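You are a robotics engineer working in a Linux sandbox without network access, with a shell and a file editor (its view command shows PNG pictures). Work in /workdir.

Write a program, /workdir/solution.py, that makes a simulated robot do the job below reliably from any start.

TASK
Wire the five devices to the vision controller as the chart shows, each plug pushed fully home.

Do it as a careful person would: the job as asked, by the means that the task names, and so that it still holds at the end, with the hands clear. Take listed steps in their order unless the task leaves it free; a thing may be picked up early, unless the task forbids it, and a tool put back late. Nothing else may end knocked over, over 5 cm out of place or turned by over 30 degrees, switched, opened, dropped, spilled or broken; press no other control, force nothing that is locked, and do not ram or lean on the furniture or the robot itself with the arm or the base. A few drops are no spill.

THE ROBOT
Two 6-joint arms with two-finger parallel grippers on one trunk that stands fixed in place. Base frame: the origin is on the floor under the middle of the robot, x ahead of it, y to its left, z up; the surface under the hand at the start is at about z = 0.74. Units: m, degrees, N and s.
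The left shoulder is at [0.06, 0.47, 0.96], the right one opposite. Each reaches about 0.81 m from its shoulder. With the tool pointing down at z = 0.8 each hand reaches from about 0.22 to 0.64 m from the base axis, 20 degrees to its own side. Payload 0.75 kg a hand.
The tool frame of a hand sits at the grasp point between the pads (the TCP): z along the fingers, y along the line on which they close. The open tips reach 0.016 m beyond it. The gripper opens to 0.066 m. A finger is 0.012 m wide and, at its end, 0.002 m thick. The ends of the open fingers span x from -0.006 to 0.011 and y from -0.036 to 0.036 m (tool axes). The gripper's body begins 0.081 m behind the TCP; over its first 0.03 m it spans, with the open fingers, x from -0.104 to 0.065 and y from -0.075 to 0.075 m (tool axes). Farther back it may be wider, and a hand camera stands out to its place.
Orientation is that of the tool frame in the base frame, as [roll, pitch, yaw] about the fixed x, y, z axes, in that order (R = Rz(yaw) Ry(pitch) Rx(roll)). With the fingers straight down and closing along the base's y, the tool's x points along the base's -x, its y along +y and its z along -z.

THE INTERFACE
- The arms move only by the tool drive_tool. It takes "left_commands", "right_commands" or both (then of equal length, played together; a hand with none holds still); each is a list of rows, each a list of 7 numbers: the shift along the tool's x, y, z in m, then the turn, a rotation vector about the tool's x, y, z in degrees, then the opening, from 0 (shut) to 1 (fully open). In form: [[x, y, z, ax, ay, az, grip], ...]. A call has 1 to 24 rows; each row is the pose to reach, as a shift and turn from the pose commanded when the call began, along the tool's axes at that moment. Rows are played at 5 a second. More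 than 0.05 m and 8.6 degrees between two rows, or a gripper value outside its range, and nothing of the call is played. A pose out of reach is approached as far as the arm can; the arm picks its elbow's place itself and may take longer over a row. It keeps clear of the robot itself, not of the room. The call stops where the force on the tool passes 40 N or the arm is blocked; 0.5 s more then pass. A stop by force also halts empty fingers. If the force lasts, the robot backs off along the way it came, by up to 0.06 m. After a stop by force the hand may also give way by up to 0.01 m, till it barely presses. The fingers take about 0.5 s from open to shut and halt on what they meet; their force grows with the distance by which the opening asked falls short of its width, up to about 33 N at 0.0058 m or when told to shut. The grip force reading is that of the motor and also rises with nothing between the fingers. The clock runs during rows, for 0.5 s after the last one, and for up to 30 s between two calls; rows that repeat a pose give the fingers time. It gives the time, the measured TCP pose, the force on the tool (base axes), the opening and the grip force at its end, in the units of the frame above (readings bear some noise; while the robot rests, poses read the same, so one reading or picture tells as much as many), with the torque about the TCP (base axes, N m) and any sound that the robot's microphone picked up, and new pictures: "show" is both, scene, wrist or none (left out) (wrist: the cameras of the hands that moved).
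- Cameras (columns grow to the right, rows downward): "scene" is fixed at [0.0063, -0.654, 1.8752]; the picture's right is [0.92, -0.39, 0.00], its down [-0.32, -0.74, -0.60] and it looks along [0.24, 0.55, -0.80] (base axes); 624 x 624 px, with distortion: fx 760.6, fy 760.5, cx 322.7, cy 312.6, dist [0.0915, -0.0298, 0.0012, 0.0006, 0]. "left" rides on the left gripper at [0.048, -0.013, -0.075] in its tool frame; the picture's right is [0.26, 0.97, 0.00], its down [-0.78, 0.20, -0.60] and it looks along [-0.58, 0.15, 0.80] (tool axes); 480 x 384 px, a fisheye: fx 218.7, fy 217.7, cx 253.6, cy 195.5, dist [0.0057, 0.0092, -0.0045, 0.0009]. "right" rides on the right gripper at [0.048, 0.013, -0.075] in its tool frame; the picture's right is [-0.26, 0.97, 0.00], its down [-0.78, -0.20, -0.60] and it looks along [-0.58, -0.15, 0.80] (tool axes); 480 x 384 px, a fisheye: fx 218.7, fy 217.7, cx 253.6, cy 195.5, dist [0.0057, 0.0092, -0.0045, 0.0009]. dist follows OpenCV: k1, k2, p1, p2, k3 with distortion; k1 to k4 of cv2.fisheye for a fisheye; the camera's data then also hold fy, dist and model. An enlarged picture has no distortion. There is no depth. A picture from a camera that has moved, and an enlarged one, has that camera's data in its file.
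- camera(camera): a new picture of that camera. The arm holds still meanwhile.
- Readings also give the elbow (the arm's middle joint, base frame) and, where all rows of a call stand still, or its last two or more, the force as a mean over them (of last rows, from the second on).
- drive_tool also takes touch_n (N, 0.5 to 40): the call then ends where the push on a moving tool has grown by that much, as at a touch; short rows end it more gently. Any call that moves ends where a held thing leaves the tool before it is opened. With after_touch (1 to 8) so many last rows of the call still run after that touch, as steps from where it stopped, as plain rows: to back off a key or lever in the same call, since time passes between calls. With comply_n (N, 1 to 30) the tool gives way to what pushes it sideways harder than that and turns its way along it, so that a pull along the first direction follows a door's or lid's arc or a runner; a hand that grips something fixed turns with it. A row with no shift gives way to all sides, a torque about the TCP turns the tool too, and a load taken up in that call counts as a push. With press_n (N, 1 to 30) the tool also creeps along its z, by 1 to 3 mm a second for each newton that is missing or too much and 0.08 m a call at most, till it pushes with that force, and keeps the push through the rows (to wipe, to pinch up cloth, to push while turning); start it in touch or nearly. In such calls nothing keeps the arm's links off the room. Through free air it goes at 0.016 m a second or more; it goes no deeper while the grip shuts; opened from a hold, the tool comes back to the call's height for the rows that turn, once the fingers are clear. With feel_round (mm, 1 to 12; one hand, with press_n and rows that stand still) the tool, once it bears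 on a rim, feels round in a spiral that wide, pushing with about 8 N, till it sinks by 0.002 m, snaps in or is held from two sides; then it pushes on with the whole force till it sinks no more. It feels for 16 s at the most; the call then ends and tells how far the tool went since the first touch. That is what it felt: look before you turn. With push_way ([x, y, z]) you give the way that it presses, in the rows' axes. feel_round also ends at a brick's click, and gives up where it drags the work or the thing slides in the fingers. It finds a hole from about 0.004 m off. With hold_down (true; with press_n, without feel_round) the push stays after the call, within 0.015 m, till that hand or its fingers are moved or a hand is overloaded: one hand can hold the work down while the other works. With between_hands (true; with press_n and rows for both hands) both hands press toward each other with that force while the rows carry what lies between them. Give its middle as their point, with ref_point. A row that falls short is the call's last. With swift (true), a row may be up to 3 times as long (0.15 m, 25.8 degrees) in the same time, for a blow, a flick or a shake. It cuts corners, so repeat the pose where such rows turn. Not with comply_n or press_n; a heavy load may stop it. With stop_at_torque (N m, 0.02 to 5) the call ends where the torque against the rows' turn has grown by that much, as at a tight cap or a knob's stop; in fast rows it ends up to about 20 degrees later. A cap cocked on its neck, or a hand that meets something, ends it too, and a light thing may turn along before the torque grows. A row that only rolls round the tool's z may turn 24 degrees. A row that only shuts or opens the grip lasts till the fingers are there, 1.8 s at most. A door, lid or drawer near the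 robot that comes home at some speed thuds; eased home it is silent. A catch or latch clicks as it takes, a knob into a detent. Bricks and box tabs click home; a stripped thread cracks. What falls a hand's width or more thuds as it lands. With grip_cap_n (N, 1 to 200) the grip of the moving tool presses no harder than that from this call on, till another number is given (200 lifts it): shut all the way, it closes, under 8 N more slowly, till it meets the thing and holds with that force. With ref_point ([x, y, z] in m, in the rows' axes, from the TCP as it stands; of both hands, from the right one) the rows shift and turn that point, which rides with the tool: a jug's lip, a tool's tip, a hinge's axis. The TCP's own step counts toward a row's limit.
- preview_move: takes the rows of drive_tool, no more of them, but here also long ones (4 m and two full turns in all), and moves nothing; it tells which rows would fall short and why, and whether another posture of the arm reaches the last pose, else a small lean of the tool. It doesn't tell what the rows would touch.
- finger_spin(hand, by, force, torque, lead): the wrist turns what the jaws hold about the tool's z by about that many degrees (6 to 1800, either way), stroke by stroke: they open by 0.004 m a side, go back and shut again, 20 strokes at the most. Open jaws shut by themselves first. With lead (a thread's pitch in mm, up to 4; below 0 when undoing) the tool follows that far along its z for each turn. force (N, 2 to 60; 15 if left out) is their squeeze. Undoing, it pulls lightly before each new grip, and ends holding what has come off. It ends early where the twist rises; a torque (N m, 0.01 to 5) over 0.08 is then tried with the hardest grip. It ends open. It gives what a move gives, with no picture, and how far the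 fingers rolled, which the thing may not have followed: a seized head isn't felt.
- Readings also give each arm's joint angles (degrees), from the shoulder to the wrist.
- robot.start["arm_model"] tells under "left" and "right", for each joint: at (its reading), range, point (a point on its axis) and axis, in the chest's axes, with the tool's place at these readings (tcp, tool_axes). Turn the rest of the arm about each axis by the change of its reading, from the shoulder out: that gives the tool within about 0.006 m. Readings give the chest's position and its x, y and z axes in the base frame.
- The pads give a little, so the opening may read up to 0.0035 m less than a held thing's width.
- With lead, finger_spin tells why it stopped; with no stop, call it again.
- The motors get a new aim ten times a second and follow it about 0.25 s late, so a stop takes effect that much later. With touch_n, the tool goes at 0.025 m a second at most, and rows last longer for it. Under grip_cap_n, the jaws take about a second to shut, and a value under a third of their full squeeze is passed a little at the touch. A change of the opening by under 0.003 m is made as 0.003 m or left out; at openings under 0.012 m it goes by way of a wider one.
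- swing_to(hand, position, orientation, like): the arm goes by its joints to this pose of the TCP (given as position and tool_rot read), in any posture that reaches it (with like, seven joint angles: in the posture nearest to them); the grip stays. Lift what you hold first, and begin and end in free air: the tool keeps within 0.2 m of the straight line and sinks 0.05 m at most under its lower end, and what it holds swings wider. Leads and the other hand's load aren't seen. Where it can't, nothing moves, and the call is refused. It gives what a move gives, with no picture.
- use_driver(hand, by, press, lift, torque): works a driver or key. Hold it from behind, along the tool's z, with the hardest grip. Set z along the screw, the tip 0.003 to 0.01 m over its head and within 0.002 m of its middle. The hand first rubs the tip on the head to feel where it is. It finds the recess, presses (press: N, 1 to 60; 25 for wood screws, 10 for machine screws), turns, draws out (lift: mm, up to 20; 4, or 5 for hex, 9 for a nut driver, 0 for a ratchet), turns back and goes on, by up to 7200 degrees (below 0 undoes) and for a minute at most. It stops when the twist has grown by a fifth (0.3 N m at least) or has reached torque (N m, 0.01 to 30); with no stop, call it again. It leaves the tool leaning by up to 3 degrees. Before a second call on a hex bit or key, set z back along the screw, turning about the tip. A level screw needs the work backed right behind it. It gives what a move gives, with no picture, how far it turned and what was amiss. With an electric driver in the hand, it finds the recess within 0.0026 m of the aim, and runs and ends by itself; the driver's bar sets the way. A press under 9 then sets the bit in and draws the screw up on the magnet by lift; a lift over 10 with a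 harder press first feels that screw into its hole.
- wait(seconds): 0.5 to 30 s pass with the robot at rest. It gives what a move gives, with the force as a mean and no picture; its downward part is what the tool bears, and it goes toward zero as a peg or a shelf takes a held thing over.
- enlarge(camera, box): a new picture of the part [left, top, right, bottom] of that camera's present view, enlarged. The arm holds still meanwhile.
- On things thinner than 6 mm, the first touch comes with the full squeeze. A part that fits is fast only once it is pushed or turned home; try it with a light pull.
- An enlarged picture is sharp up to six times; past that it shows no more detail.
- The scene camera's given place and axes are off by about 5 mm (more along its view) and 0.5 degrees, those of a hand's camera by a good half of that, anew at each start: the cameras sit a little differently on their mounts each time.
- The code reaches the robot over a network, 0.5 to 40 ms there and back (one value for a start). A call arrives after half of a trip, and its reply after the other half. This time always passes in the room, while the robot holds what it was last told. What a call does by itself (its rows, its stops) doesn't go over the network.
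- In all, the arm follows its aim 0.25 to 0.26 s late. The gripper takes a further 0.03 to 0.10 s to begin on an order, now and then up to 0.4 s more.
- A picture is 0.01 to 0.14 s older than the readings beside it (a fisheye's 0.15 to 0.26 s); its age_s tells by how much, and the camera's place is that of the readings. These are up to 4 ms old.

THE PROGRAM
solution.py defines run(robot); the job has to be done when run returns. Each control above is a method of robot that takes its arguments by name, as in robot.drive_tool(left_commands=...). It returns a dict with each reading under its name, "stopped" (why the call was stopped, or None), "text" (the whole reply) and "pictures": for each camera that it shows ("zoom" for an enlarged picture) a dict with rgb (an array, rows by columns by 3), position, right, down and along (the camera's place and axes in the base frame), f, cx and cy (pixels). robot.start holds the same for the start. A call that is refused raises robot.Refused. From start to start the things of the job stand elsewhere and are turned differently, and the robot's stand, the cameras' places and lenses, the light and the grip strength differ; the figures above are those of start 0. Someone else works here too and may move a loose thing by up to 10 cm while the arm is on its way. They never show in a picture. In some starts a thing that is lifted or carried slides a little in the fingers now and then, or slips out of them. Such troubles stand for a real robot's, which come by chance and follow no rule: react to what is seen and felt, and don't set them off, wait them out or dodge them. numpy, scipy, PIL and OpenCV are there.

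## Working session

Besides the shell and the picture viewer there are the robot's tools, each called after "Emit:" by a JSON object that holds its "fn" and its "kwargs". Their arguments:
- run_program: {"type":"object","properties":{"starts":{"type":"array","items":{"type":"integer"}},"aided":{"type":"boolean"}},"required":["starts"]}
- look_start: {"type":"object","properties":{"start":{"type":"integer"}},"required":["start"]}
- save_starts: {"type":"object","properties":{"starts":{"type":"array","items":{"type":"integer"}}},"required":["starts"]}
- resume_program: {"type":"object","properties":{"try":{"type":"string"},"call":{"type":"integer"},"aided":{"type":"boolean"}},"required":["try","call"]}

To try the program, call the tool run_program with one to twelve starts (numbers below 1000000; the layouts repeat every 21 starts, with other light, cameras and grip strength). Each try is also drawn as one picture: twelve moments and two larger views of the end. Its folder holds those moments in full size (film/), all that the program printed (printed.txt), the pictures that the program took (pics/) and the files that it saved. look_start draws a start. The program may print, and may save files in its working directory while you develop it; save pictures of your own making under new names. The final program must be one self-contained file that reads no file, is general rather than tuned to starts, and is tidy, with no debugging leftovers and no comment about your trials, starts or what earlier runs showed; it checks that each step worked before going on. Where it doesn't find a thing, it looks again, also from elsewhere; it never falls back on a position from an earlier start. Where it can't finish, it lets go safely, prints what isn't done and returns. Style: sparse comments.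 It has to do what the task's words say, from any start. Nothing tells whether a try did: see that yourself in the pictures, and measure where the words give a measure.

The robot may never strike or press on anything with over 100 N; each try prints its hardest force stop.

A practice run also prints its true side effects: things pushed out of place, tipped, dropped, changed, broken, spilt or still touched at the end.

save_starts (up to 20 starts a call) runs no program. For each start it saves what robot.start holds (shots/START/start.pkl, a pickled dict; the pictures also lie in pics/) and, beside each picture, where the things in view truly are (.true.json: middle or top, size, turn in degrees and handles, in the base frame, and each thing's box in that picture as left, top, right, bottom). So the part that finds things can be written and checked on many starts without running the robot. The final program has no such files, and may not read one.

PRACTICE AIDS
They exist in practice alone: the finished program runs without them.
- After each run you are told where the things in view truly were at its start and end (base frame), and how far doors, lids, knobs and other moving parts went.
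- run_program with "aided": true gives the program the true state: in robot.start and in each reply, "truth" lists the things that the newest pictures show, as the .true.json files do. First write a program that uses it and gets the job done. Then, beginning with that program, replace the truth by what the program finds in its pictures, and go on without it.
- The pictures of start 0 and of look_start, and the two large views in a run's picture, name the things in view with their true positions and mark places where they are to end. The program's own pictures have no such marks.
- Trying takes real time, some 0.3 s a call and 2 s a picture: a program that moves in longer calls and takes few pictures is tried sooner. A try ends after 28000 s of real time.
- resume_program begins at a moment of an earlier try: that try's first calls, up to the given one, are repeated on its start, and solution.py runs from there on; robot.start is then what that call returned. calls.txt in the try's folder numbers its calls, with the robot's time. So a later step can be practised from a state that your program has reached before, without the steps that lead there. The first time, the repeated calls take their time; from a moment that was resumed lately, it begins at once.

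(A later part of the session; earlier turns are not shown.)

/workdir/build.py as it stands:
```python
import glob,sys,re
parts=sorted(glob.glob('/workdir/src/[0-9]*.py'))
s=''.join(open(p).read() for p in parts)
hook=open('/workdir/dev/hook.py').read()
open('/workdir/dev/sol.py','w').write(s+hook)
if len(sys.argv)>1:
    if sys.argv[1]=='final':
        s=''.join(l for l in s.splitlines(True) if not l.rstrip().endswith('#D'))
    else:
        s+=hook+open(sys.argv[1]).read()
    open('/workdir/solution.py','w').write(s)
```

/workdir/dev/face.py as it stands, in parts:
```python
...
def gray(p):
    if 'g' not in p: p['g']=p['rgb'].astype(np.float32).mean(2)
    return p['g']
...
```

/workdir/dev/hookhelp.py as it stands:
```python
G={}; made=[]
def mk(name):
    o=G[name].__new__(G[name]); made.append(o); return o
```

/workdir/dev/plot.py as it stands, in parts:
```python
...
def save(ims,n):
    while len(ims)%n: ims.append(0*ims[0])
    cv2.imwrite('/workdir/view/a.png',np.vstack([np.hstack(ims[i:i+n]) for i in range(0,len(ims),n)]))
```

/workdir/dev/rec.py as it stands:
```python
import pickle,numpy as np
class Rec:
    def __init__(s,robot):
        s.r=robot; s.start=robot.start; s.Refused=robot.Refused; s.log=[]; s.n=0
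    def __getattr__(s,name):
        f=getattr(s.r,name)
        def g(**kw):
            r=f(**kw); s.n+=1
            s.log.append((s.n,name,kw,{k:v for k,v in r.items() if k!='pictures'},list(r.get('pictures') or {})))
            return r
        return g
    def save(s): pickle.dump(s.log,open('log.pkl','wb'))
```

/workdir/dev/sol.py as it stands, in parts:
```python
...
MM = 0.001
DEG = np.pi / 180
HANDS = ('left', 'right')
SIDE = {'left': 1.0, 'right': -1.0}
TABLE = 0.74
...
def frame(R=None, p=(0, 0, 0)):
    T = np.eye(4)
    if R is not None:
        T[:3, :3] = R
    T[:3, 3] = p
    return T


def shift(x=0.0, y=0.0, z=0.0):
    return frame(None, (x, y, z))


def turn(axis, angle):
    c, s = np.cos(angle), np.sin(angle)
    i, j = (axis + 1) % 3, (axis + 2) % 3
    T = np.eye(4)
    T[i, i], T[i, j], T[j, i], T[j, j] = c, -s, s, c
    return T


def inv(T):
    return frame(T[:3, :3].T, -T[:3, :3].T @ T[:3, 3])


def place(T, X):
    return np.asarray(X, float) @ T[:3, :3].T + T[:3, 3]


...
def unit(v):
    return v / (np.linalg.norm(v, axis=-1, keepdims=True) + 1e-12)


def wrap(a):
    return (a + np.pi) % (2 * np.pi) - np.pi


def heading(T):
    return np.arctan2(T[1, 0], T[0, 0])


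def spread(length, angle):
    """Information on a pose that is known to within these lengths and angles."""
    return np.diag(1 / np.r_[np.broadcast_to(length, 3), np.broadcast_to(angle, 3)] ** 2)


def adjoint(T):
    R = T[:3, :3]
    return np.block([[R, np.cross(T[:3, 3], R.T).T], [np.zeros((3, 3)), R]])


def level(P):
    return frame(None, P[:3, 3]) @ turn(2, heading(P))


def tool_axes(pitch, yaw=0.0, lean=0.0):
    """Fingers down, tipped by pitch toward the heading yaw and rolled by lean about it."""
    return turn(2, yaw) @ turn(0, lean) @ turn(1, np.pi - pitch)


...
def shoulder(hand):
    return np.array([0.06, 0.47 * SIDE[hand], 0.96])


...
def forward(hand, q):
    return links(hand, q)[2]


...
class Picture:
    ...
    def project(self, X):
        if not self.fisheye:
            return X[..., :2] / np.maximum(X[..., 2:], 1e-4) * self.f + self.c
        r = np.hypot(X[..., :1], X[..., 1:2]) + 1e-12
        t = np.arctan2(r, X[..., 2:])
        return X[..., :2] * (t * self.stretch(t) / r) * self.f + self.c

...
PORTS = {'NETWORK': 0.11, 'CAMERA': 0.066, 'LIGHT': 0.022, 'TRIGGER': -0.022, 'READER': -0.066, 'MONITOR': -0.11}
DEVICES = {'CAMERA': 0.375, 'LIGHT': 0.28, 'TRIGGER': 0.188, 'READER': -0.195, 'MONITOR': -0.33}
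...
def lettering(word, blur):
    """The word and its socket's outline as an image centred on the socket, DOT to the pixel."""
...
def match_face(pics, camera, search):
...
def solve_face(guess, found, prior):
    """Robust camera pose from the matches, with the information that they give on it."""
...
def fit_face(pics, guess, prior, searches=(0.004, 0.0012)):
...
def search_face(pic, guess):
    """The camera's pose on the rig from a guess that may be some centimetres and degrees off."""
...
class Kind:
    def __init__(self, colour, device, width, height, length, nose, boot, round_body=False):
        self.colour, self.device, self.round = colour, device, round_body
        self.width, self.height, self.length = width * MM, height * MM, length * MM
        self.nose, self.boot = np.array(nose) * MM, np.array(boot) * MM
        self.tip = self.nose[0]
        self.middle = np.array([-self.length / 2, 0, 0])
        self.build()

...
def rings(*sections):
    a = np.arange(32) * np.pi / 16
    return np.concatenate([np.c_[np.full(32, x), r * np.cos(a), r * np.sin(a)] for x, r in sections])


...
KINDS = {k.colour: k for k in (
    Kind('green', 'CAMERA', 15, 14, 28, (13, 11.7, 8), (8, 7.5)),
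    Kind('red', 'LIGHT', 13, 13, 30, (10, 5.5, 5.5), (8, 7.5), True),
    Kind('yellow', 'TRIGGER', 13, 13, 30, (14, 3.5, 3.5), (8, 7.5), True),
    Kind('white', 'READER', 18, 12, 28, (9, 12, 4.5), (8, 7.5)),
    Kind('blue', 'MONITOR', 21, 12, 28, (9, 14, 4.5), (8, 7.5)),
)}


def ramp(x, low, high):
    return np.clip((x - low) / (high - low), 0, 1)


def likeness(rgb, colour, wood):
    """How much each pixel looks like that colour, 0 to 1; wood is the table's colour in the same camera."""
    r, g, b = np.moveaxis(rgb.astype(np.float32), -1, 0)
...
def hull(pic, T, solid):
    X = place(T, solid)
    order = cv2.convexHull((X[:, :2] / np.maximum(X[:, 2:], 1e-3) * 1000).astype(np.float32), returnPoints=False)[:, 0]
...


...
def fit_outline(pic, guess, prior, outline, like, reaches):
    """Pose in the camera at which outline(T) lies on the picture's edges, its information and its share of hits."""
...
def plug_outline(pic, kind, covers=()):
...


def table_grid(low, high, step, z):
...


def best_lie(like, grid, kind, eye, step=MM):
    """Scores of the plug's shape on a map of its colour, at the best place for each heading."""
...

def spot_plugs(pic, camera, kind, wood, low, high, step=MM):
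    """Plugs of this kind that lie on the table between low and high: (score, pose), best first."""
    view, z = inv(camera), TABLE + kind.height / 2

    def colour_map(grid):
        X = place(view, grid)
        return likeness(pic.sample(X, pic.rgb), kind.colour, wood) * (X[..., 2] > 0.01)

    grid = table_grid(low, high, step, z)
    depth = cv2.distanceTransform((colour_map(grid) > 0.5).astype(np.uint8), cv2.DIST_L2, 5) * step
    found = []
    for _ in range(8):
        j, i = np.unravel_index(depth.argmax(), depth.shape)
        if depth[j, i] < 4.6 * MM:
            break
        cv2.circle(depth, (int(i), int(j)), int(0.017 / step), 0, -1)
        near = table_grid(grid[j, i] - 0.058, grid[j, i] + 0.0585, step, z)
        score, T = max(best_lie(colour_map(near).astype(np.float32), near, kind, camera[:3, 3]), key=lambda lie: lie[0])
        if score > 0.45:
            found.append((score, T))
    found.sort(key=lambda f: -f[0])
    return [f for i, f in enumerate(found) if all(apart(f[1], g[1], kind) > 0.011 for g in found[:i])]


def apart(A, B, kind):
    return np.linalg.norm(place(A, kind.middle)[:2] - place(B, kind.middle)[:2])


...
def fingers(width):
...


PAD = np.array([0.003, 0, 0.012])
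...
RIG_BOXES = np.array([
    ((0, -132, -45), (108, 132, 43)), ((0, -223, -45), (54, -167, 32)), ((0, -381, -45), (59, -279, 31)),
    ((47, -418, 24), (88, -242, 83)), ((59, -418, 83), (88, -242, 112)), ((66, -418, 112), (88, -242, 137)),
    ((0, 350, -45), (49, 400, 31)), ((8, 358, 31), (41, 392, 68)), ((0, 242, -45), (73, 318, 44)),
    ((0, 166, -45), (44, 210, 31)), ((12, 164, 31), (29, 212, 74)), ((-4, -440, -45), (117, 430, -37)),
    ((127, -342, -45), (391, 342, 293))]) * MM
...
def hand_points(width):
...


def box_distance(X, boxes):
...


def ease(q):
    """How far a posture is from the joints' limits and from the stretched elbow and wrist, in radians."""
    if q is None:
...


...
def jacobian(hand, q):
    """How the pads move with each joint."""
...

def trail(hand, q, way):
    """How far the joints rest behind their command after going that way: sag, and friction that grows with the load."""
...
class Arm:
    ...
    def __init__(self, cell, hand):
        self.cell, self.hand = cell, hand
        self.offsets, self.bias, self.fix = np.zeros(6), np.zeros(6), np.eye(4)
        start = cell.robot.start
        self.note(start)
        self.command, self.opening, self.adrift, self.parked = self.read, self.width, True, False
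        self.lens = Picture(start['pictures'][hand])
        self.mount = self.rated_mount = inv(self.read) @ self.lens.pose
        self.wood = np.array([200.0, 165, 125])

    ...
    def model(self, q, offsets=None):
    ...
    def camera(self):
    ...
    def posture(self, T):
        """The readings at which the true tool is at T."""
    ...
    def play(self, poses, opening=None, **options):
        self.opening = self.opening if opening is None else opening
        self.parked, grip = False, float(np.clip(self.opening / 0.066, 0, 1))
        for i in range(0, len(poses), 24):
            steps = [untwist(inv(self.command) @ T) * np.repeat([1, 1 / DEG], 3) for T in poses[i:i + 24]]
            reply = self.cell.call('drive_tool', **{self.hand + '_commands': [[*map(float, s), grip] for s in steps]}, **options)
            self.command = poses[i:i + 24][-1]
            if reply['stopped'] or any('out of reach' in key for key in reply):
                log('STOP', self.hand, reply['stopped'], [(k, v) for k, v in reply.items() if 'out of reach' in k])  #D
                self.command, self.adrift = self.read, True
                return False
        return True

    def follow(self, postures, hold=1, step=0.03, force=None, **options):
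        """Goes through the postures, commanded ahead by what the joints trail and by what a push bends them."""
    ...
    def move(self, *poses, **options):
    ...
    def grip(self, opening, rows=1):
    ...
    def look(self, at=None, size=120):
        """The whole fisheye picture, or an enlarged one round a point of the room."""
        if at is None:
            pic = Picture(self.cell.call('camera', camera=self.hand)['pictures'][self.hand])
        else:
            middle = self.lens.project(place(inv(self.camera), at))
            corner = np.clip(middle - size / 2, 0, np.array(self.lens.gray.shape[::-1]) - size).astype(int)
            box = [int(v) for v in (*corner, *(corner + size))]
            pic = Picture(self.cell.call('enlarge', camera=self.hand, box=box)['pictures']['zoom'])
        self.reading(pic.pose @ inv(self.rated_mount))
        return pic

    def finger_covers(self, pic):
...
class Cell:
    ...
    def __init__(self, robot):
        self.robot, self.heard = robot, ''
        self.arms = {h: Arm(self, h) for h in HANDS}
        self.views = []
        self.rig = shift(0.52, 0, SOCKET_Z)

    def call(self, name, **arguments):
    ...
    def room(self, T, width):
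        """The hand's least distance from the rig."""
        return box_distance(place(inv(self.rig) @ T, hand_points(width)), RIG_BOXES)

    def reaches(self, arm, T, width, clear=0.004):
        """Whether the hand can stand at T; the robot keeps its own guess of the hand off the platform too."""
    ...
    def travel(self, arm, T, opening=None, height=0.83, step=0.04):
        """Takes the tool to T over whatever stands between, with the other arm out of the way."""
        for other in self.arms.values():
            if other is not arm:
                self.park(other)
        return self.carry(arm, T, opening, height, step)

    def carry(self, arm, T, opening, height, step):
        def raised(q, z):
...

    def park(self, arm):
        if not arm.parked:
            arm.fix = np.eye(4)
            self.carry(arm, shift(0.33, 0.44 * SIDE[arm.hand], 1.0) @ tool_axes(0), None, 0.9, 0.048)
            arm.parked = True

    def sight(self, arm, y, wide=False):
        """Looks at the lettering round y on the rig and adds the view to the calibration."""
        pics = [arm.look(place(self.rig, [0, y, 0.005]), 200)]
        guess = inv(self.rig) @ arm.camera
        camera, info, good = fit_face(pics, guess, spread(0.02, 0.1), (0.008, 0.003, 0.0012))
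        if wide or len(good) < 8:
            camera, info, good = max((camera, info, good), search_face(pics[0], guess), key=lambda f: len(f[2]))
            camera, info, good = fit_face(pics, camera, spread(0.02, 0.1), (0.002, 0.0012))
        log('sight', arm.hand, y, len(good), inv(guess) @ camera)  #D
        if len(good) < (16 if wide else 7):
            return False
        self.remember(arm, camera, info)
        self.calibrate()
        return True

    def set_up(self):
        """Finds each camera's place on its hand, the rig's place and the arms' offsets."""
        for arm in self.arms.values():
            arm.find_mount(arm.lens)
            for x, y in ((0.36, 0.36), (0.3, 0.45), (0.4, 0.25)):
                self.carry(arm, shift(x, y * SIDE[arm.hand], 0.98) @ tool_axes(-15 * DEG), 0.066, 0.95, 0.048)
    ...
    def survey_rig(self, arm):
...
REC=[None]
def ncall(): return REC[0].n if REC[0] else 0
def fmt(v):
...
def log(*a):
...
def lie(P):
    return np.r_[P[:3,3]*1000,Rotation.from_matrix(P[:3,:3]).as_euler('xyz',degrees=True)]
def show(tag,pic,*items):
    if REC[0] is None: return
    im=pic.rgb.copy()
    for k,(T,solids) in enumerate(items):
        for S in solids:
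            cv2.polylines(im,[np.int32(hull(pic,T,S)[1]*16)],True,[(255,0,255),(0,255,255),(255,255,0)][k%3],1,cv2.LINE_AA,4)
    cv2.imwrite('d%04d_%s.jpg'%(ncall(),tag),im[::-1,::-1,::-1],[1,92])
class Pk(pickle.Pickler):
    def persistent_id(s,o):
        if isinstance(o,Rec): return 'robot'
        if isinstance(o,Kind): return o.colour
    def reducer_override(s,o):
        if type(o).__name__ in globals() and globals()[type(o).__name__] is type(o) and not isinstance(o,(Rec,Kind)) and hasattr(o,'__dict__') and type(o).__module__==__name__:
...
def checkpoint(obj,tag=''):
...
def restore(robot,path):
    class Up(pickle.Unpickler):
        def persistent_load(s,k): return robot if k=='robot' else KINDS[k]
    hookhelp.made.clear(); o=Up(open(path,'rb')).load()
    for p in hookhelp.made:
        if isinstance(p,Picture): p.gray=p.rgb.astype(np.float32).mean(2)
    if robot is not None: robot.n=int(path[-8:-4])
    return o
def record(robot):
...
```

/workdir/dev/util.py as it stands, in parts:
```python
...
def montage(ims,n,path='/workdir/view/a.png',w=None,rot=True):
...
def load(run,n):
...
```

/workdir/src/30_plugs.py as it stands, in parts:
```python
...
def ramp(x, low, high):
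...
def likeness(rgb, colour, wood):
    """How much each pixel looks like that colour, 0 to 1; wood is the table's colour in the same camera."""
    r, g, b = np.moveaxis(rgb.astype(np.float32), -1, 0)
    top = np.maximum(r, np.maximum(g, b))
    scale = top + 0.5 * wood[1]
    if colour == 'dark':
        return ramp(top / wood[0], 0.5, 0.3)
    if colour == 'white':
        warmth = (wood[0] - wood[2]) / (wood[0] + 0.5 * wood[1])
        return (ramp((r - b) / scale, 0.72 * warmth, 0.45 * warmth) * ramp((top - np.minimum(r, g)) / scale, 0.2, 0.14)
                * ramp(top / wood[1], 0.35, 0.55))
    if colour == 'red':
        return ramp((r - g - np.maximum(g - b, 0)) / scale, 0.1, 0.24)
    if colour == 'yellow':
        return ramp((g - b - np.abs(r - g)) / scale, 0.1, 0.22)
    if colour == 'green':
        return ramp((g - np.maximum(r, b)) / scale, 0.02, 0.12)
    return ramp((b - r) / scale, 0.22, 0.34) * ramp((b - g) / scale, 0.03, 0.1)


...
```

View /workdir/view/a.png

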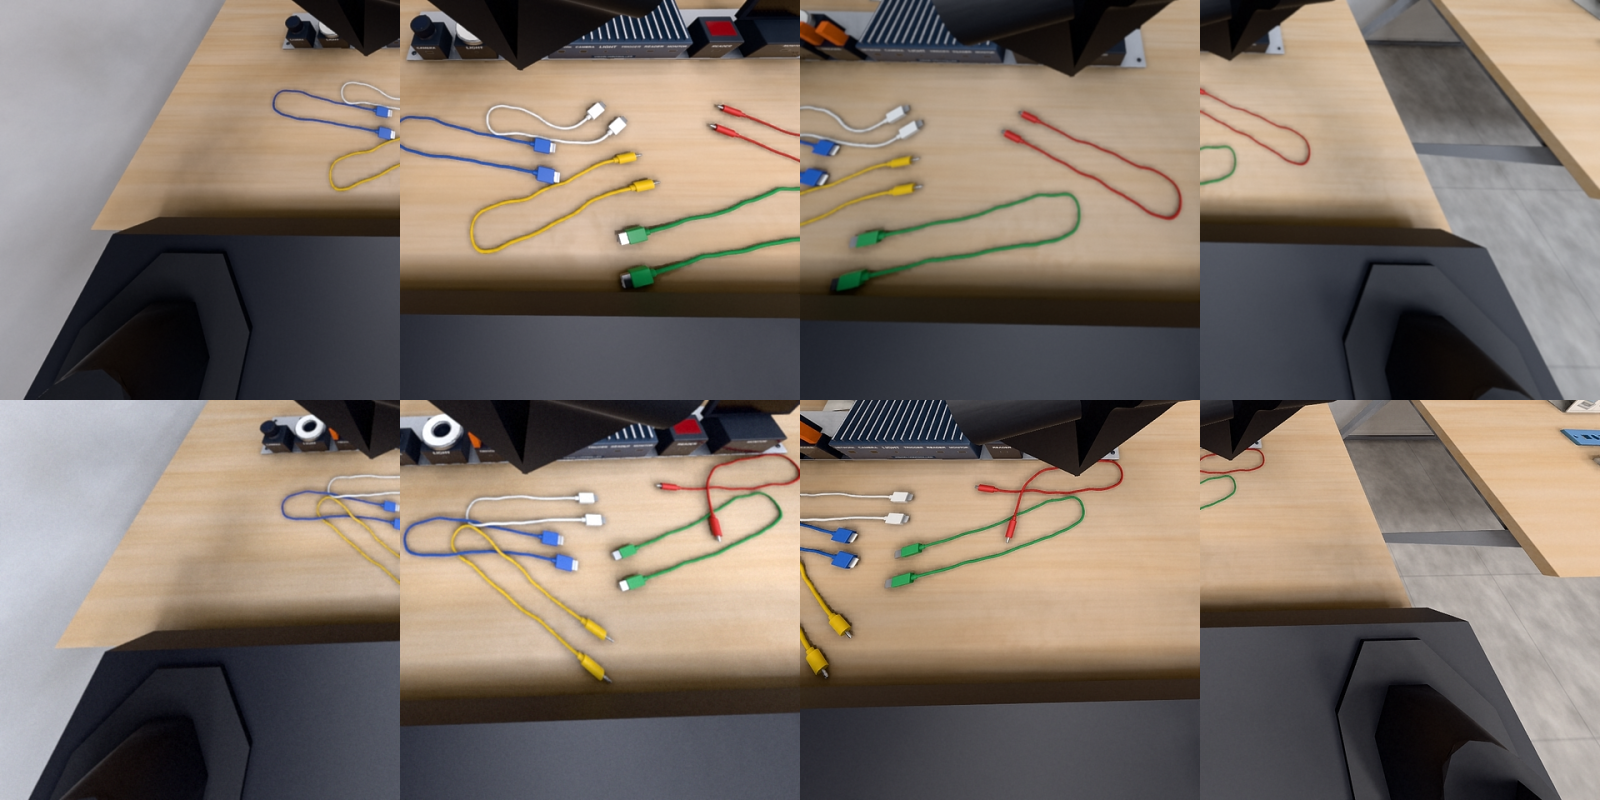

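```bash
cd /workdir; cp -r src dev/src_014; cat > src/65_table.py <<'E'


# ---------------------------------------------------------------- leads on the table

CORD_RADIUS, CORD_STEP = 2.3 * MM, 5 * MM
CORD_Z = TABLE + CORD_RADIUS
EDGE = 0.17


class View:
    """A hand camera's picture, placed in the room."""

    def __init__(self, arm, pic, rig):
        self.pic, self.camera, self.wood, self.covers = pic, arm.camera, arm.wood, arm.finger_covers(pic)
        self.eye, self.back, self.rig = self.camera[:3, 3], inv(self.camera), rig
        self.colours = {colour: likeness(pic.rgb, colour, arm.wood).astype(np.float32) for colour in KINDS}
        rows, columns = pic.gray.shape
        ground = self.ground(np.stack(np.meshgrid(np.arange(columns), np.arange(rows)), -1))
        self.colours['white'] *= (place(inv(rig), ground)[..., 0] < -0.012) & (ground[..., 0] > EDGE)
        self.low, self.high = ground.min((0, 1))[:2], ground.max((0, 1))[:2]

    def pixels(self, X):
        return self.pic.project(place(self.back, X))

    def ground(self, uv, z=TABLE):
        rays = self.pic.rays(uv) @ self.camera[:3, :3].T
        return self.eye + rays * ((z - self.eye[2]) / np.minimum(rays[..., 2:], -0.2))

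    def read(self, image, X):
        uv = self.pixels(X).astype(np.float32)
        return cv2.remap(image, uv[..., 0], uv[..., 1], cv2.INTER_LINEAR)

    def paint(self, image, T, solids, margin):
        for solid in solids:
            if place(self.back @ T, solid)[:, 2].min() > 0.01:
                outline = np.int32(hull(self.pic, self.back @ T, solid)[1])
                cv2.fillConvexPoly(image, outline, 0)
                cv2.polylines(image, [outline], True, 0, 2 * margin + 1)

    def clutter(self, end):
        """How much each pixel looks like a lead, leaving out this plug and its own cord."""
        kind, colours = end.kind, dict(self.colours)
        own, white = colours[kind.colour].copy(), colours['white'].copy()
        per_mm = self.pic.f[0] * MM / np.linalg.norm(end.plug[:3, 3] - self.eye)
        margin = int(1 + 1.5 * per_mm)
        colours['white'], colours[kind.colour] = white, own
        self.paint(own, end.plug, [kind.body, kind.sleeve, kind.stub, kind.pin], margin)
        self.paint(white, end.plug, [kind.pin], margin)
        for F in end.cord:
            self.paint(own, F, [CORD.body], margin)
        size = 1 + int(1.5 * per_mm)
        return cv2.morphologyEx(np.max(list(colours.values()), 0), cv2.MORPH_OPEN, np.ones((size, size), np.uint8))

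    def plugs(self, kind, low=(EDGE, -0.7), high=(0.62, 0.7)):
        """The plugs of this kind that lie on the table: (score, pose), best first."""
        low, high = np.maximum(low, self.low), np.minimum(high, self.high)
        if (high - low).min() < 0.02:
            return []
        z, found = TABLE + kind.height / 2, []
        grid = table_grid(low, high, MM, z)
        colour = self.read(self.colours[kind.colour], grid) * (place(inv(self.rig), grid)[..., 0] < 0.005)
        depth = cv2.distanceTransform((colour > 0.5).astype(np.uint8), cv2.DIST_L2, 5) * MM
        for _ in range(6):
            j, i = np.unravel_index(depth.argmax(), depth.shape)
            if depth[j, i] < 4.6 * MM:
                break
            cv2.circle(depth, (int(i), int(j)), 17, 0, -1)
            near = table_grid(grid[j, i] - 0.058, grid[j, i] + 0.0585, MM, z)
            lies = best_lie(self.read(self.colours[kind.colour], near), near, kind, self.eye)
            top = max(score for score, _ in lies)
            lies = [(score + self.tail(kind, P), P) for score, P in lies if score > top - 0.15]
            score, P = max(lies, key=lambda lie: lie[0])
            if top > 0.5:
                found.append((score, P))
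        return distinct(found, kind)

    def tail(self, kind, P):
        """A small bonus for a cord that leaves the plug's rear."""
        fan = table_grid((-0.026, -0.008), (-0.011, 0.0085), 0.002, -0.002) - [kind.length, 0, 0]
        return 0.15 * (self.read(self.colours[kind.colour], place(P, fan)).max(0).mean() - 1)


def distinct(found, kind):
    found = sorted(found, key=lambda f: -f[0])
    return [f for i, f in enumerate(found) if all(apart(f[1], g[1], kind) > 0.014 for g in found[:i])]


def trace(views, colour, start, angle, length=0.9):
    """Frames along a cord from a point and a heading on; their x points back to where it began."""
    turns, ahead = np.arange(-36, 37, 4) * DEG, np.arange(3, 22, 2) * MM
    points = [np.r_[start[:2], CORD_Z]]
    for _ in range(int(length / CORD_STEP)):
        ways = np.c_[np.cos(angle + turns), np.sin(angle + turns), 0 * turns]
        X = points[-1] + ways[:, None] * ahead[:, None]
        score = np.max([view.read(view.colours[colour], X) for view in views], 0).mean(1)
        score = np.convolve(score, [0.25, 0.5, 0.25], 'same') - 0.25 * turns ** 2
        if score.max() < 0.22:
            break
        weights = np.maximum(score - score.max() + 0.08, 0) * (np.abs(turns - turns[score.argmax()]) < 17 * DEG)
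        angle += weights @ turns / weights.sum()
        points.append(points[-1] + CORD_STEP * np.array([np.cos(angle), np.sin(angle), 0]))
    ways = [points[max(i - 2, 0)] - points[min(i + 2, len(points) - 1)] for i in range(len(points))]
    return [frame(None, p) @ turn(2, np.arctan2(w[1], w[0])) for p, w in zip(points[1:], ways[1:])]


class End:
    """A loose end of a lead: its plug, or where its cord goes out of sight, and the cord from there on."""

    def __init__(self, kind, views, plug, cord=None):
        self.kind, self.views, self.plug, self.seen = kind, views, plug, cord is None
        if self.seen:
            cord = trace(views, kind.colour, place(plug, [-kind.length - 0.004, 0, 0]), heading(plug) + np.pi, 0.3)
        self.cord = cord
        self.images = [view.clutter(self) for view in views]

    def clutter(self, X):
        return np.max([view.read(image, X) for view, image in zip(self.views, self.images)], 0)
E
python3 - <<'E'
import re
p='/workdir/src/30_plugs.py'; s=open(p).read()
a=s.index('def spot_plugs'); b=s.index('def apart')
s=s[:a]+s[b:]
s=s.replace('''    Kind('blue', 'MONITOR', 21, 12, 28, (9, 14, 4.5), (8, 7.5)),
)}
''','''    Kind('blue', 'MONITOR', 21, 12, 28, (9, 14, 4.5), (8, 7.5)),
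)}


class CORD:
    """A short piece of a lead's cord."""
    width = height = 4.6 * MM
    round = True
    body = rings((-0.004, width / 2), (0.004, width / 2))[::4]
''')
open(p,'w').write(s)
E
python3 build.py; cd dev; cat > t12.py <<'E'
from util import *
import sol
ims=[]
for k in range(6):
    job=restore(None,sorted(glob.glob(f'/workdir/runs/015_start{k}/ck*'))[-1])
    th=json.load(open(glob.glob(f'/workdir/shots/{k}/pics/*scene.true.json')[0]))['things']
    t=time.time(); views=[View(job.arms[h],job.out[h,0][0],job.rig) for h in HANDS]
    grid=table_grid((0.15,-0.55),(0.56,0.55),MM,CORD_Z)
    im=np.where(grid[...,1:2]>0,*[v.read(v.pic.rgb,grid) for v in views]).copy()
    for kind in KINDS.values():
        true=[np.array(x['centre']) for x in th if x['name']==kind.colour+' plug']
        per=[v.plugs(kind) for v in views]
        print(k,kind.colour,*['%s%.2f%s'%('LR'[i],s,fmt(min((place(P,[-(kind.length+0.008-kind.tip)/2,0,0])-c for c in true),key=np.linalg.norm)[:2]*1000)) for i,f in enumerate(per) for s,P in f],end=' ')
        for s,P in distinct(per[0]+per[1],kind)[:2]:
            c=trace(views,kind.colour,place(P,[-kind.length-0.004,0,0]),heading(P)+np.pi); print(len(c)*5,end=' ')
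            for F in c: cv2.circle(im,(int((F[0,3]-0.15)*1000),int((F[1,3]+0.55)*1000)),1,(0,0,0),-1)
        print()
    print('t',time.time()-t)
    ims.append(np.ascontiguousarray(im.transpose(1,0,2)))
montage(ims,2,w=1700)
E
python3 t12.py
```

```text
0 green L0.94[9.6 0.1] L0.88[9.6 -1.9] R0.97[9.6 0.7] R0.94[8.6 0.7] 660 665 
0 red L0.86[6.3 -2.4] L0.86[6.3 -1.4] R0.86[4.3 0.2] R0.86[4.3 1.2] 610 610 
0 yellow L0.90[8.5 0.7] L0.90[8.5 -0.3] R0.87[7.5 2.3] R0.85[8.5 -0.7] 565 565 
0 white L0.90[10.3 -1.7] L0.89[10.3 -2.7] R0.93[10.3 -2.2] R0.92[9.3 -1.2] 490 490 
0 blue L0.83[9.9 -0.8] L0.83[9.9 -0.8] R0.71[11.9 -3.3] R0.51[15.5 1.3] 240 250 
t 9.230589151382446
1 green L0.78[5.6 -1.5] L0.78[5.6 -2.5] R0.85[11.0 -2.2] R0.85[10.0 -2.2] 290 295 
1 red L0.86[7.2 -1.9] L0.85[7.2 -1.9] R0.93[11.2 -3.7] R0.92[11.2 -2.7] 610 610 
1 yellow L0.86[5.5 -1.5] L0.84[5.5 -0.5] R0.84[13.5 -2.3] R0.82[12.5 -2.3] 570 570 
1 white L0.90[6.9 -1.4] R0.86[9.8 -8.2] 240 
1 blue L0.80[5.9 -0.4] L0.77[5.9 -1.4] R0.71[12.9 -6.2] R0.70[12.9 -8.2] 580 575 
t 7.768170118331909
2 green L0.88[10.1 0.9] L0.82[10.6 3.0] R0.91[11.6 3.8] R0.90[10.1 2.7] 660 660 
2 red L0.90[15.0 5.7] L0.86[13.2 4.5] R0.93[13.2 6.3] R0.90[12.0 4.5] R0.52[13.2 -68.0] 605 610 
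2 yellow L0.87[7.5 1.9] L0.85[8.5 0.9] R0.88[11.5 0.7] R0.82[11.1 2.0] 565 565 
2 white L0.88[9.0 5.0] L0.87[8.0 7.0] R0.90[11.0 3.8] R0.88[11.0 1.8] 235 665 
2 blue L0.82[6.9 5.0] L0.80[6.9 4.0] R0.76[10.9 1.9] R0.75[10.9 1.9] 95 85 
t 8.490068435668945
3 green L0.85[12.4 -2.1] L0.82[12.4 -3.1] R0.90[13.4 0.3] R0.86[15.8 0.6] 665 665 
3 red L0.86[13.0 -7.0] L0.83[13.0 -8.0] R0.48[13.2 3.4] 260 260 
3 yellow L0.84[14.0 -0.8] L0.81[14.0 0.2] R0.80[16.0 -0.4] R0.76[16.0 0.6] 570 570 
3 white L0.91[13.8 -4.4] L0.52[7.9 -12.5] R0.91[15.8 -4.0] R0.56[4.8 -18.0] R0.52[38.1 74.9] 240 15 
3 blue L0.75[15.0 -4.5] L0.71[15.0 -5.5] R0.71[17.0 -6.1] R0.68[18.0 -4.1] 35 290 
t 7.3773229122161865
4 green L0.88[9.4 0.9] L0.87[9.4 2.9] R0.95[13.4 -6.6] R0.91[12.4 -6.6] 665 665 
4 red L0.92[9.0 4.5] L0.91[9.3 4.4] L0.64[-34.2 -121.5] L0.52[-29.7 -93.6] R0.93[13.3 -7.1] R0.92[13.0 -8.1] R0.62[-33.2 -137.0] R0.53[-25.8 -109.1] 620 615 
4 yellow L0.87[6.5 2.5] L0.85[6.5 2.5] 205 195 
4 white L0.93[9.2 5.0] L0.93[10.2 5.0] R0.94[15.2 -8.5] R0.83[12.1 -9.6] 520 505 
4 blue L0.87[9.0 3.0] L0.86[8.0 4.0] R0.77[15.0 -9.6] R0.76[14.0 -8.6] 585 585 
t 8.942118883132935
5 green L0.81[13.6 2.1] L0.81[12.6 -0.9] R0.90[8.6 -1.5] R0.90[7.6 -1.5] 660 660 
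5 red L0.83[11.7 4.6] L0.82[13.8 4.7] R0.88[9.8 -1.0] R0.87[8.8 0.0] 615 615 
5 yellow L0.92[11.5 3.1] L0.86[11.5 4.1] R0.91[10.5 -2.6] R0.90[10.5 -0.6] 570 575 
5 white L0.95[12.3 5.2] L0.92[13.2 3.2] R0.93[10.3 -1.4] R0.90[9.2 -1.4] 590 640 
5 blue L0.80[13.9 4.2] L0.80[11.8 4.2] R0.78[8.8 -2.4] R0.74[10.9 -1.4] 575 575 
t 8.714587211608887
```

View /workdir/view/a.png

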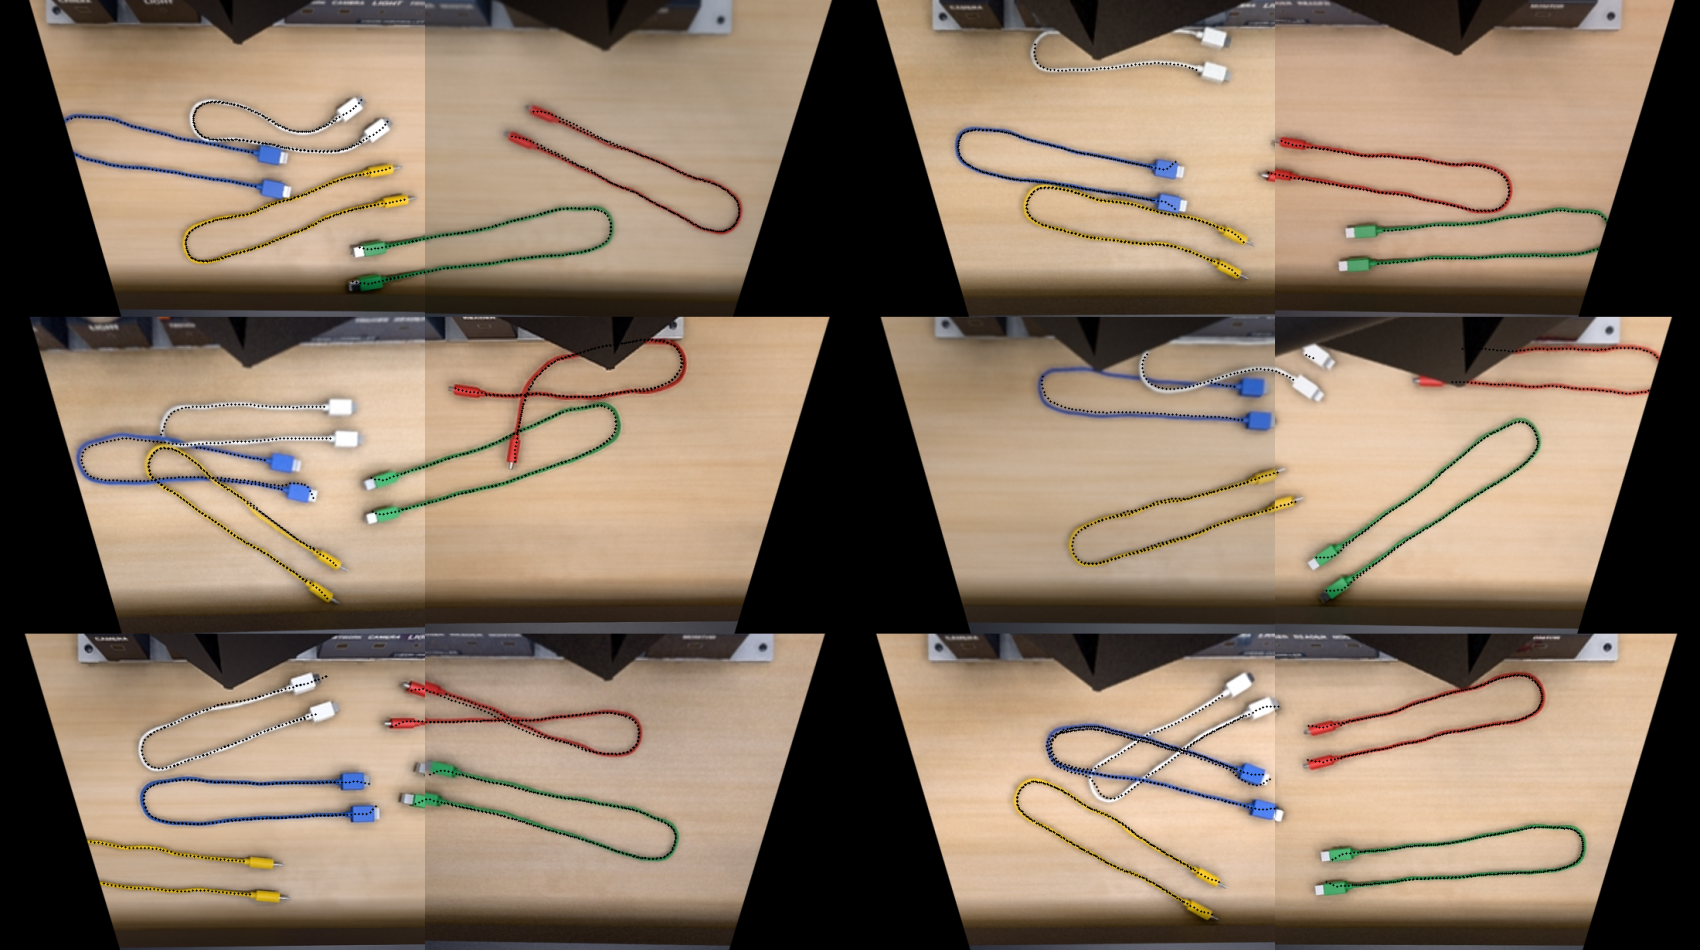

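```bash
cd /workdir; python3 - <<'E'
p='/workdir/src/65_table.py'; s=open(p).read()
a=s.index('class View:'); b=s.index('    def pixels(')
s=s[:a]+'''class View:
    """A hand camera's picture, placed in the room."""

    def __init__(self, arm, pic, rig):
        self.pic, self.camera, self.rig = pic, arm.camera, rig
        self.eye, self.back = self.camera[:3, 3], inv(self.camera)
        rows, columns = pic.gray.shape
        ground = self.ground(np.stack(np.meshgrid(np.arange(0, columns, 4), np.arange(0, rows, 4)), -1))
        self.low, self.high = ground.min((0, 1))[:2], ground.max((0, 1))[:2]
        table = (place(inv(rig), ground)[..., 0] < -0.006) & (ground[..., 0] > EDGE)
        table = cv2.resize(table.astype(np.float32), (columns, rows))
        self.open = np.ones((rows, columns), np.float32)
        self.paint(self.open, arm.pose, fingers(arm.width), 1)
        self.colours = {colour: likeness(pic.rgb, colour, arm.wood).astype(np.float32) for colour in KINDS}
        pale_blue = likeness(pic.rgb, 'pale blue', arm.wood).astype(np.float32) * table
        self.colours['blue'] = np.maximum(self.colours['blue'], pale_blue)
        self.colours['white'] *= table * (1 - cv2.dilate(self.colours['blue'], np.ones((5, 5), np.uint8)))

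'''+s[b:]
s=s.replace('''def distinct(''','''def look_up(views, images, X, unseen=0.0):
    """Values at these points from the first of the views that shows each."""
    values = np.full(X.shape[:-1], unseen, np.float32)
    for view, image in list(zip(views, images))[::-1]:
        values = np.where(view.read(view.open, X) > 0.9, view.read(image, X), values)
    return values


def distinct(''')
s=s.replace("np.max([view.read(view.colours[colour], X) for view in views], 0).mean(1)","look_up(views, [view.colours[colour] for view in views], X).mean(1)")
s=s[:s.index('    def clutter(self, X)')]+'''    def clutter(self, X, unseen=0.0):
        return look_up(self.views, self.images, X, unseen).mean()
'''
open(p,'w').write(s)
p='/workdir/src/30_plugs.py'; s=open(p).read()
s=s.replace('''    return ramp((b - r) / scale, 0.22, 0.34)''','''    if colour == 'pale blue':
        return ramp((b * 0.7 * wood[0] / wood[2] - r) / scale, 0.05, 0.16) * ramp(top / wood[1], 0.35, 0.5)
    return ramp((b - r) / scale, 0.22, 0.34)''')
open(p,'w').write(s)
E
python3 build.py; cd dev; sed -i 's/c=trace(views,/c=trace(views[::1 if P[1,3]>0 else -1],/' t12.py; python3 t12.py | grep -E "white|blue|^t" | cut -c1-150
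```

```text
0 white L0.90[10.3 -1.8] L0.89[10.3 -2.8] R0.93[10.3 -1.5] R0.92[8.3 -0.5] 315 105 
0 blue L0.94[9.9 -0.9] L0.94[9.9 -0.9] L0.54[-114.2 -123.9] R0.83[11.9 -1.6] R0.57[10.9 -3.6] 240 250 
t 9.842698574066162
1 white L0.90[6.9 -1.5] L0.41[1.9 -7.5] R0.86[9.8 -7.7] 250 5 
1 blue L0.94[5.9 -0.5] L0.92[5.9 -0.5] R0.83[12.9 -4.7] R0.82[12.9 -6.7] 575 575 
t 8.874053478240967
2 white L0.88[9.0 5.9] L0.87[8.0 6.9] R0.90[11.0 3.4] R0.88[11.0 2.4] 230 200 
2 blue L0.93[6.9 4.9] L0.92[6.9 4.9] R0.88[10.9 3.4] R0.85[10.9 2.4] R0.45[-23.2 -101.6] 575 575 
t 8.8093101978302
3 white L0.91[13.8 -4.4] L0.75[12.8 -5.4] R0.91[15.8 -4.5] R0.63[12.8 -7.5] 205 5 
3 blue L0.90[15.0 -4.5] L0.90[15.0 -4.5] R0.83[17.0 -3.6] R0.82[18.0 -2.6] 35 490 
t 8.344361543655396
4 white L0.93[9.2 4.8] L0.92[10.2 4.8] R0.94[15.2 -9.0] R0.92[16.2 -9.0] 505 490 
4 blue L0.93[9.0 2.7] L0.92[9.0 2.7] R0.88[15.0 -8.1] R0.86[14.0 -7.1] 580 580 
t 9.819023609161377
5 white L0.95[12.3 5.2] L0.92[13.2 3.1] R0.93[10.3 -0.9] R0.90[9.2 -0.9] 110 150 
5 blue L0.92[11.8 5.1] L0.90[12.9 3.1] R0.89[9.8 0.1] R0.83[10.9 -0.9] 575 575 
t 9.395497798919678
```

```bash
cd /workdir; python3 - <<'E'
p='/workdir/src/65_table.py'; s=open(p).read()
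s=s.replace('''np.arange(3, 22, 2) * MM
    points''','''np.arange(3, 38, 2) * MM
    points''')
s=s.replace('''        score = look_up(views, [view.colours[colour] for view in views], X).mean(1)
        score = np.convolve(score, [0.25, 0.5, 0.25], 'same') - 0.25 * turns ** 2
''','''        seen = look_up(views, [view.colours[colour] for view in views], X)
        score = np.maximum(seen[:, :10].mean(1), 0.6 * seen[:, 9:].mean(1) - 0.5 * turns ** 2)
        score = np.convolve(score, [0.25, 0.5, 0.25], 'same') - 0.25 * turns ** 2
''')
s=s.replace('''    def plugs(self, kind, low=(EDGE, -0.7), high=(0.62, 0.7)):
        """The plugs of this kind that lie on the table: (score, pose), best first."""''','''    def plugs(self, kind, seats, low=(EDGE, -0.7), high=(0.62, 0.7)):
        """The plugs of this kind that lie on the table: (score, pose), best first."""''')
s=s.replace('''        z, found = TABLE + kind.height / 2, []
        grid = table_grid(low, high, MM, z)
        colour = self.read(self.colours[kind.colour], grid) * (place(inv(self.rig), grid)[..., 0] < 0.005)
        depth = cv2.distanceTransform((colour > 0.5).astype(np.uint8), cv2.DIST_L2, 5) * MM
        for _ in range(6):
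            j, i = np.unravel_index(depth.argmax(), depth.shape)
            if depth[j, i] < 4.6 * MM:
                break
            cv2.circle(depth, (int(i), int(j)), 17, 0, -1)
            near = table_grid(grid[j, i] - 0.058, grid[j, i] + 0.0585, MM, z)
            lies = best_lie(self.read(self.colours[kind.colour], near), near, kind, self.eye)
''','''        z, found, image = TABLE + kind.height / 2, [], self.colours[kind.colour].copy()
        for S in seats:
            self.paint(image, S, [kind.body, kind.sleeve], 3)
        grid = table_grid(low, high, MM, z)
        colour = self.read(image, grid) * (place(inv(self.rig), grid)[..., 0] < 0.005)
        depth = cv2.distanceTransform((colour > 0.5).astype(np.uint8), cv2.DIST_L2, 5) * MM
        for _ in range(5):
            j, i = np.unravel_index(depth.argmax(), depth.shape)
            if depth[j, i] < 4.6 * MM:
                break
            cv2.circle(depth, (int(i), int(j)), 19, 0, -1)
            near = table_grid(grid[j, i] - 0.056, grid[j, i] + 0.0565, MM, z)
            lies = best_lie(self.read(image, near), near, kind, self.eye)
''')
s=s.replace("if top > 0.5:","if score > 0.5:")
open(p,'w').write(s)

p='/workdir/src/50_arm.py'; s=open(p).read()
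s=s.replace('''                self.command, self.adrift = self.read, True
                return False
        return True
''','''                self.drift()
                return False
        return True

    def drift(self):
        """After a stop the command is only known to be one at which the arm rests where it is."""
        self.command, self.adrift = forward(self.hand, self.q + trail(self.hand, self.q, 0)), True
''')
s=s.replace("self.offsets, self.bias, self.fix = np.zeros(6), np.zeros(6), np.eye(4)","self.offsets, self.bias, self.fix, self.outlook = np.zeros(6), np.zeros(6), np.eye(4), np.eye(4)")
s=s.replace('''            middle = self.lens.project(place(inv(self.camera), at))
            corner = np.clip(middle - size / 2, 0, np.array(self.lens.gray.shape[::-1]) - size).astype(int)
''','''            middle, size = self.lens.project(place(inv(self.camera), at)), np.array(size)
            corner = np.clip(middle - size / 2, 0, np.array(self.lens.gray.shape[::-1]) - size).astype(int)
''')
open(p,'w').write(s)

p='/workdir/src/60_cell.py'; s=open(p).read()
s=s.replace('''        self.views = []
''','''        self.views, self.seated = [], {}
''')
s=s.replace('''        """The hand's least distance from the rig."""
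        return box_distance(place(inv(self.rig) @ T, hand_points(width)), RIG_BOXES)
''','''        """The hand's least distance from the rig and the plugs in it."""
        plugs = [((-0.038, y - 0.009, -0.006), (0, y + 0.009, 0.006)) for y in self.seated]
        return box_distance(place(inv(self.rig) @ T, hand_points(width)), np.array([*RIG_BOXES, *plugs]))

    def socket(self, y):
        return self.rig @ shift(0, y)
''')
s=s.replace('''                self.park(other)
        return''','''                self.park(other)
        if arm.parked:
            arm.fix = np.eye(4)
        return''')
a=s.index('    def park('); b=s.index('    def sight(')
s=s[:a]+'''    def park(self, arm):
        """Raises the hand out of the other's way, to where its camera overlooks its half of the table."""
        if not arm.parked:
            s = SIDE[arm.hand]
            arm.fix = np.eye(4)
            T = shift(0.335, 0.22 * s, 1.17) @ tool_axes(0, -15 * DEG * s)
            if not self.carry(arm, T, None, 0.86, 0.048):
                self.carry(arm, T, None, 0.9, 0.048)
            arm.grip(0)
            arm.parked, arm.fix = True, arm.outlook

    def find_outlook(self, arm):
        """Corrects the parked camera's pose by the controller's lettering."""
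        self.park(arm)
        y = -0.05 * SIDE[arm.hand]
        pics = [arm.look(place(self.rig, [0, v, 0.005]), 80) for v in (0, y, -y)[:2]]
        guess = inv(self.rig) @ arm.camera
        start, _, good = search_face(pics[0], guess)
        found = np.concatenate([good, match_face(pics[1:], start, 0.003)]) if len(good) >= 8 else []
        if len(found):
            camera, _, good = solve_face(guess, found, spread(0.002, 1.5 * DEG))
            arm.fix = arm.outlook = self.rig @ camera @ inv(guess) @ inv(self.rig)
            log('outlook', arm.hand, len(found), len(good), inv(guess) @ camera)  #D
        for pic in pics: show('outlook', pic)  #D

'''+s[b:]
s=s.replace('''            arm.parked = True
        return all(self.survey_rig(arm) for arm in self.arms.values())
''','''        if not all(self.survey_rig(arm) for arm in self.arms.values()):
            return False
        for arm in self.arms.values():
            self.find_outlook(arm)
        return True
''')
open(p,'w').write(s)
E
cat > src/70_plugging.py <<'E'


# ---------------------------------------------------------------- finding, picking and laying plugs

HOVER = 0.05
SPARE = 0.009
ROLL = 33 * DEG


def grasp(shape, pitch, lean=0.0, back=0.016):
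    """The tool's pose in the frame of a plug or a cord that lies on the table."""
    T = shift(-back) @ tool_axes(pitch, 0, lean) @ frame(None, -PAD)
    lowest = place(T, np.concatenate(fingers(shape.width + SPARE * (shape is not CORD))))[:, 2].min()
    return shift(z=max(0, 0.5 * MM - shape.height / 2 - lowest)) @ T


def strain(q):
    return 10.0 if ease(q) <= 0 else 2 * np.exp(-ease(q) / (8 * DEG))


def squared(held):
    """The pose that the closing pads give a plug: midway between them and square to them."""
    x = unit(held[:3, 0] * [1, 0, 1])
    y = np.array([0, np.sign(held[1, 1]), 0])
    return frame(np.c_[x, y, np.cross(x, y)], held[:3, 3] * [1, 0, 1])


def fit_plug(arm, pic, kind, P, prior, reaches):
    """A plug's pose from its outline, and the share of the outline that was seen."""
    T, _, share = fit_outline(pic, inv(arm.camera) @ P, prior, plug_outline(pic, kind, arm.finger_covers(pic)),
                              lambda v: likeness(v, kind.colour, arm.wood), reaches)
    show(kind.colour, pic, (T, [kind.body, kind.sleeve, kind.pin]), (inv(arm.mount), fingers(arm.width)))  #D
    return arm.camera @ T, share


class Handle:
    """A place to take a loose end by: its plug, `back` behind the front and `lift` higher than usual, or its cord."""

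    def __init__(self, end, at, shape, back=0.0, lift=0.0, along=0.0):
        self.end, self.at, self.shape, self.back, self.lift, self.along = end, at, shape, back, lift, along
        self.point = place(at, [-back, 0, lift])

    def tool(self, pitch, lean):
        return shift(z=self.lift) @ grasp(self.shape, pitch, lean, self.back)

    def share(self, low, high, half, z):
        return self.end.clutter(place(self.at, table_grid((low, -half), (high, half + 1e-4), half / 8, z - self.at[2, 3])))

    def hindrance(self, heights=()):
        """The share of the fingers' way down that other leads take up."""
        low, high, half = -self.back - 0.008, -self.back + 0.008, self.shape.width / 2
        levels = [(half - MM, TABLE + self.shape.height)] + [(half + 0.007, z) for z in heights]
        if not self.lift:
            levels.append((half + 0.007, CORD_Z))
        return max(self.share(low, high, *level) for level in levels)

    def covered(self):
        """Whether something lies across the plug ahead of the fingers."""
        return self.shape is CORD or self.share(-self.back, self.shape.tip, 0.004, TABLE + self.shape.height) > 0.06


class Bench(Cell):
    """The loose ends on the table."""

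    def __init__(self, robot):
        super().__init__(robot)
        self.failed, self.rolled = [], []

    def seats(self, kind):
        return [self.socket(y) for y, k in self.seated.items() if k is kind]

    def overlook(self, y, opening=0.0):
        for arm in self.arms.values():
            self.park(arm)
            if opening:
                arm.grip(opening, rows=2)
        return [View(arm, arm.look([0.33, y * SIDE[arm.hand], TABLE], (210, 180)), self.rig) for arm in self.arms.values()]

    def loose_ends(self, kind):
        """Looks over the table for the ends of this lead that aren't plugged in."""
        seats, views, found = self.seats(kind), [], []
        for y, opening in ((0.17, 0), (0.42, 0.066)):
            for view in self.overlook(y, opening):
                views.append(view)
                found += [(score - 0.3 * abs(P[1, 3] - view.eye[1]), P, view) for score, P in view.plugs(kind, seats)]
            found = distinct(found, kind)[:2 - len(seats)]
            if sum(f[0] > 0.6 for f in found) == 2 - len(seats):
                break
        ends = [End(kind, sorted(views, key=lambda v: v is not view), P) for _, P, view in found]
        if len(ends) + len(seats) < 2:
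            ends += self.hidden_end(kind, views, [end.plug for end in ends] + seats)
        show_table(self, views, ends)  #D
        log('ends', kind.colour, *['%.2f' % f[0] for f in found], *[(e.seen, fmt(lie(e.plug)[[0, 1, 5]]), len(e.cord)) for e in ends])  #D
        return ends

    def hidden_end(self, kind, views, plugs):
        """Follows the cord from a known plug, or else from where it shows best, to where it goes out of sight."""
        if plugs:
            boot = place(plugs[0], [-kind.length - 0.006, 0, 0])
            views = sorted(views, key=lambda v: abs(v.eye[1] - boot[1]))
            starts = [(views[0].ground(views[0].pixels(boot), CORD_Z), heading(plugs[0]) + np.pi)]
        else:
            grid = table_grid((0.2, -0.6), (self.rig[0, 3] - 0.02, 0.6), 2 * MM, CORD_Z)
            seen = cv2.blur(look_up(views, [view.colours[kind.colour] for view in views], grid), (3, 3))
            starts = [(grid[np.unravel_index(seen.argmax(), seen.shape)], a) for a in np.arange(6) * 60 * DEG]
        cord = max((trace(views, kind.colour, *start, kind.reach) for start in starts), key=len)
        cord = [F @ turn(2, np.pi) for F in cord[::-1]]
        return [End(kind, views, cord[0], cord)] if len(cord) > 12 else []

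    def handles(self, end):
        """The places by which this end can be taken, each with a cost."""
        kind, handles = end.kind, []
        if end.seen and not self.on_its_side(end):
            handles += [(cost, Handle(end, level(end.plug), kind, back * MM, lift * MM))
                        for cost, back, lift in ((0, 16, 0), (0.6, 21, 0), (1, 11, 0), (1.5, 16, 5), (2, 23, 5), (2, 9, 5))]
        for i in range(3, min(len(end.cord), 70), 2):
            handles += [(3 + 0.12 * i + k / 3, Handle(end, end.cord[i] @ turn(2, k * np.pi), CORD, along=i * CORD_STEP)) for k in (0, 1)]
        costs = []
        for cost, handle in handles:
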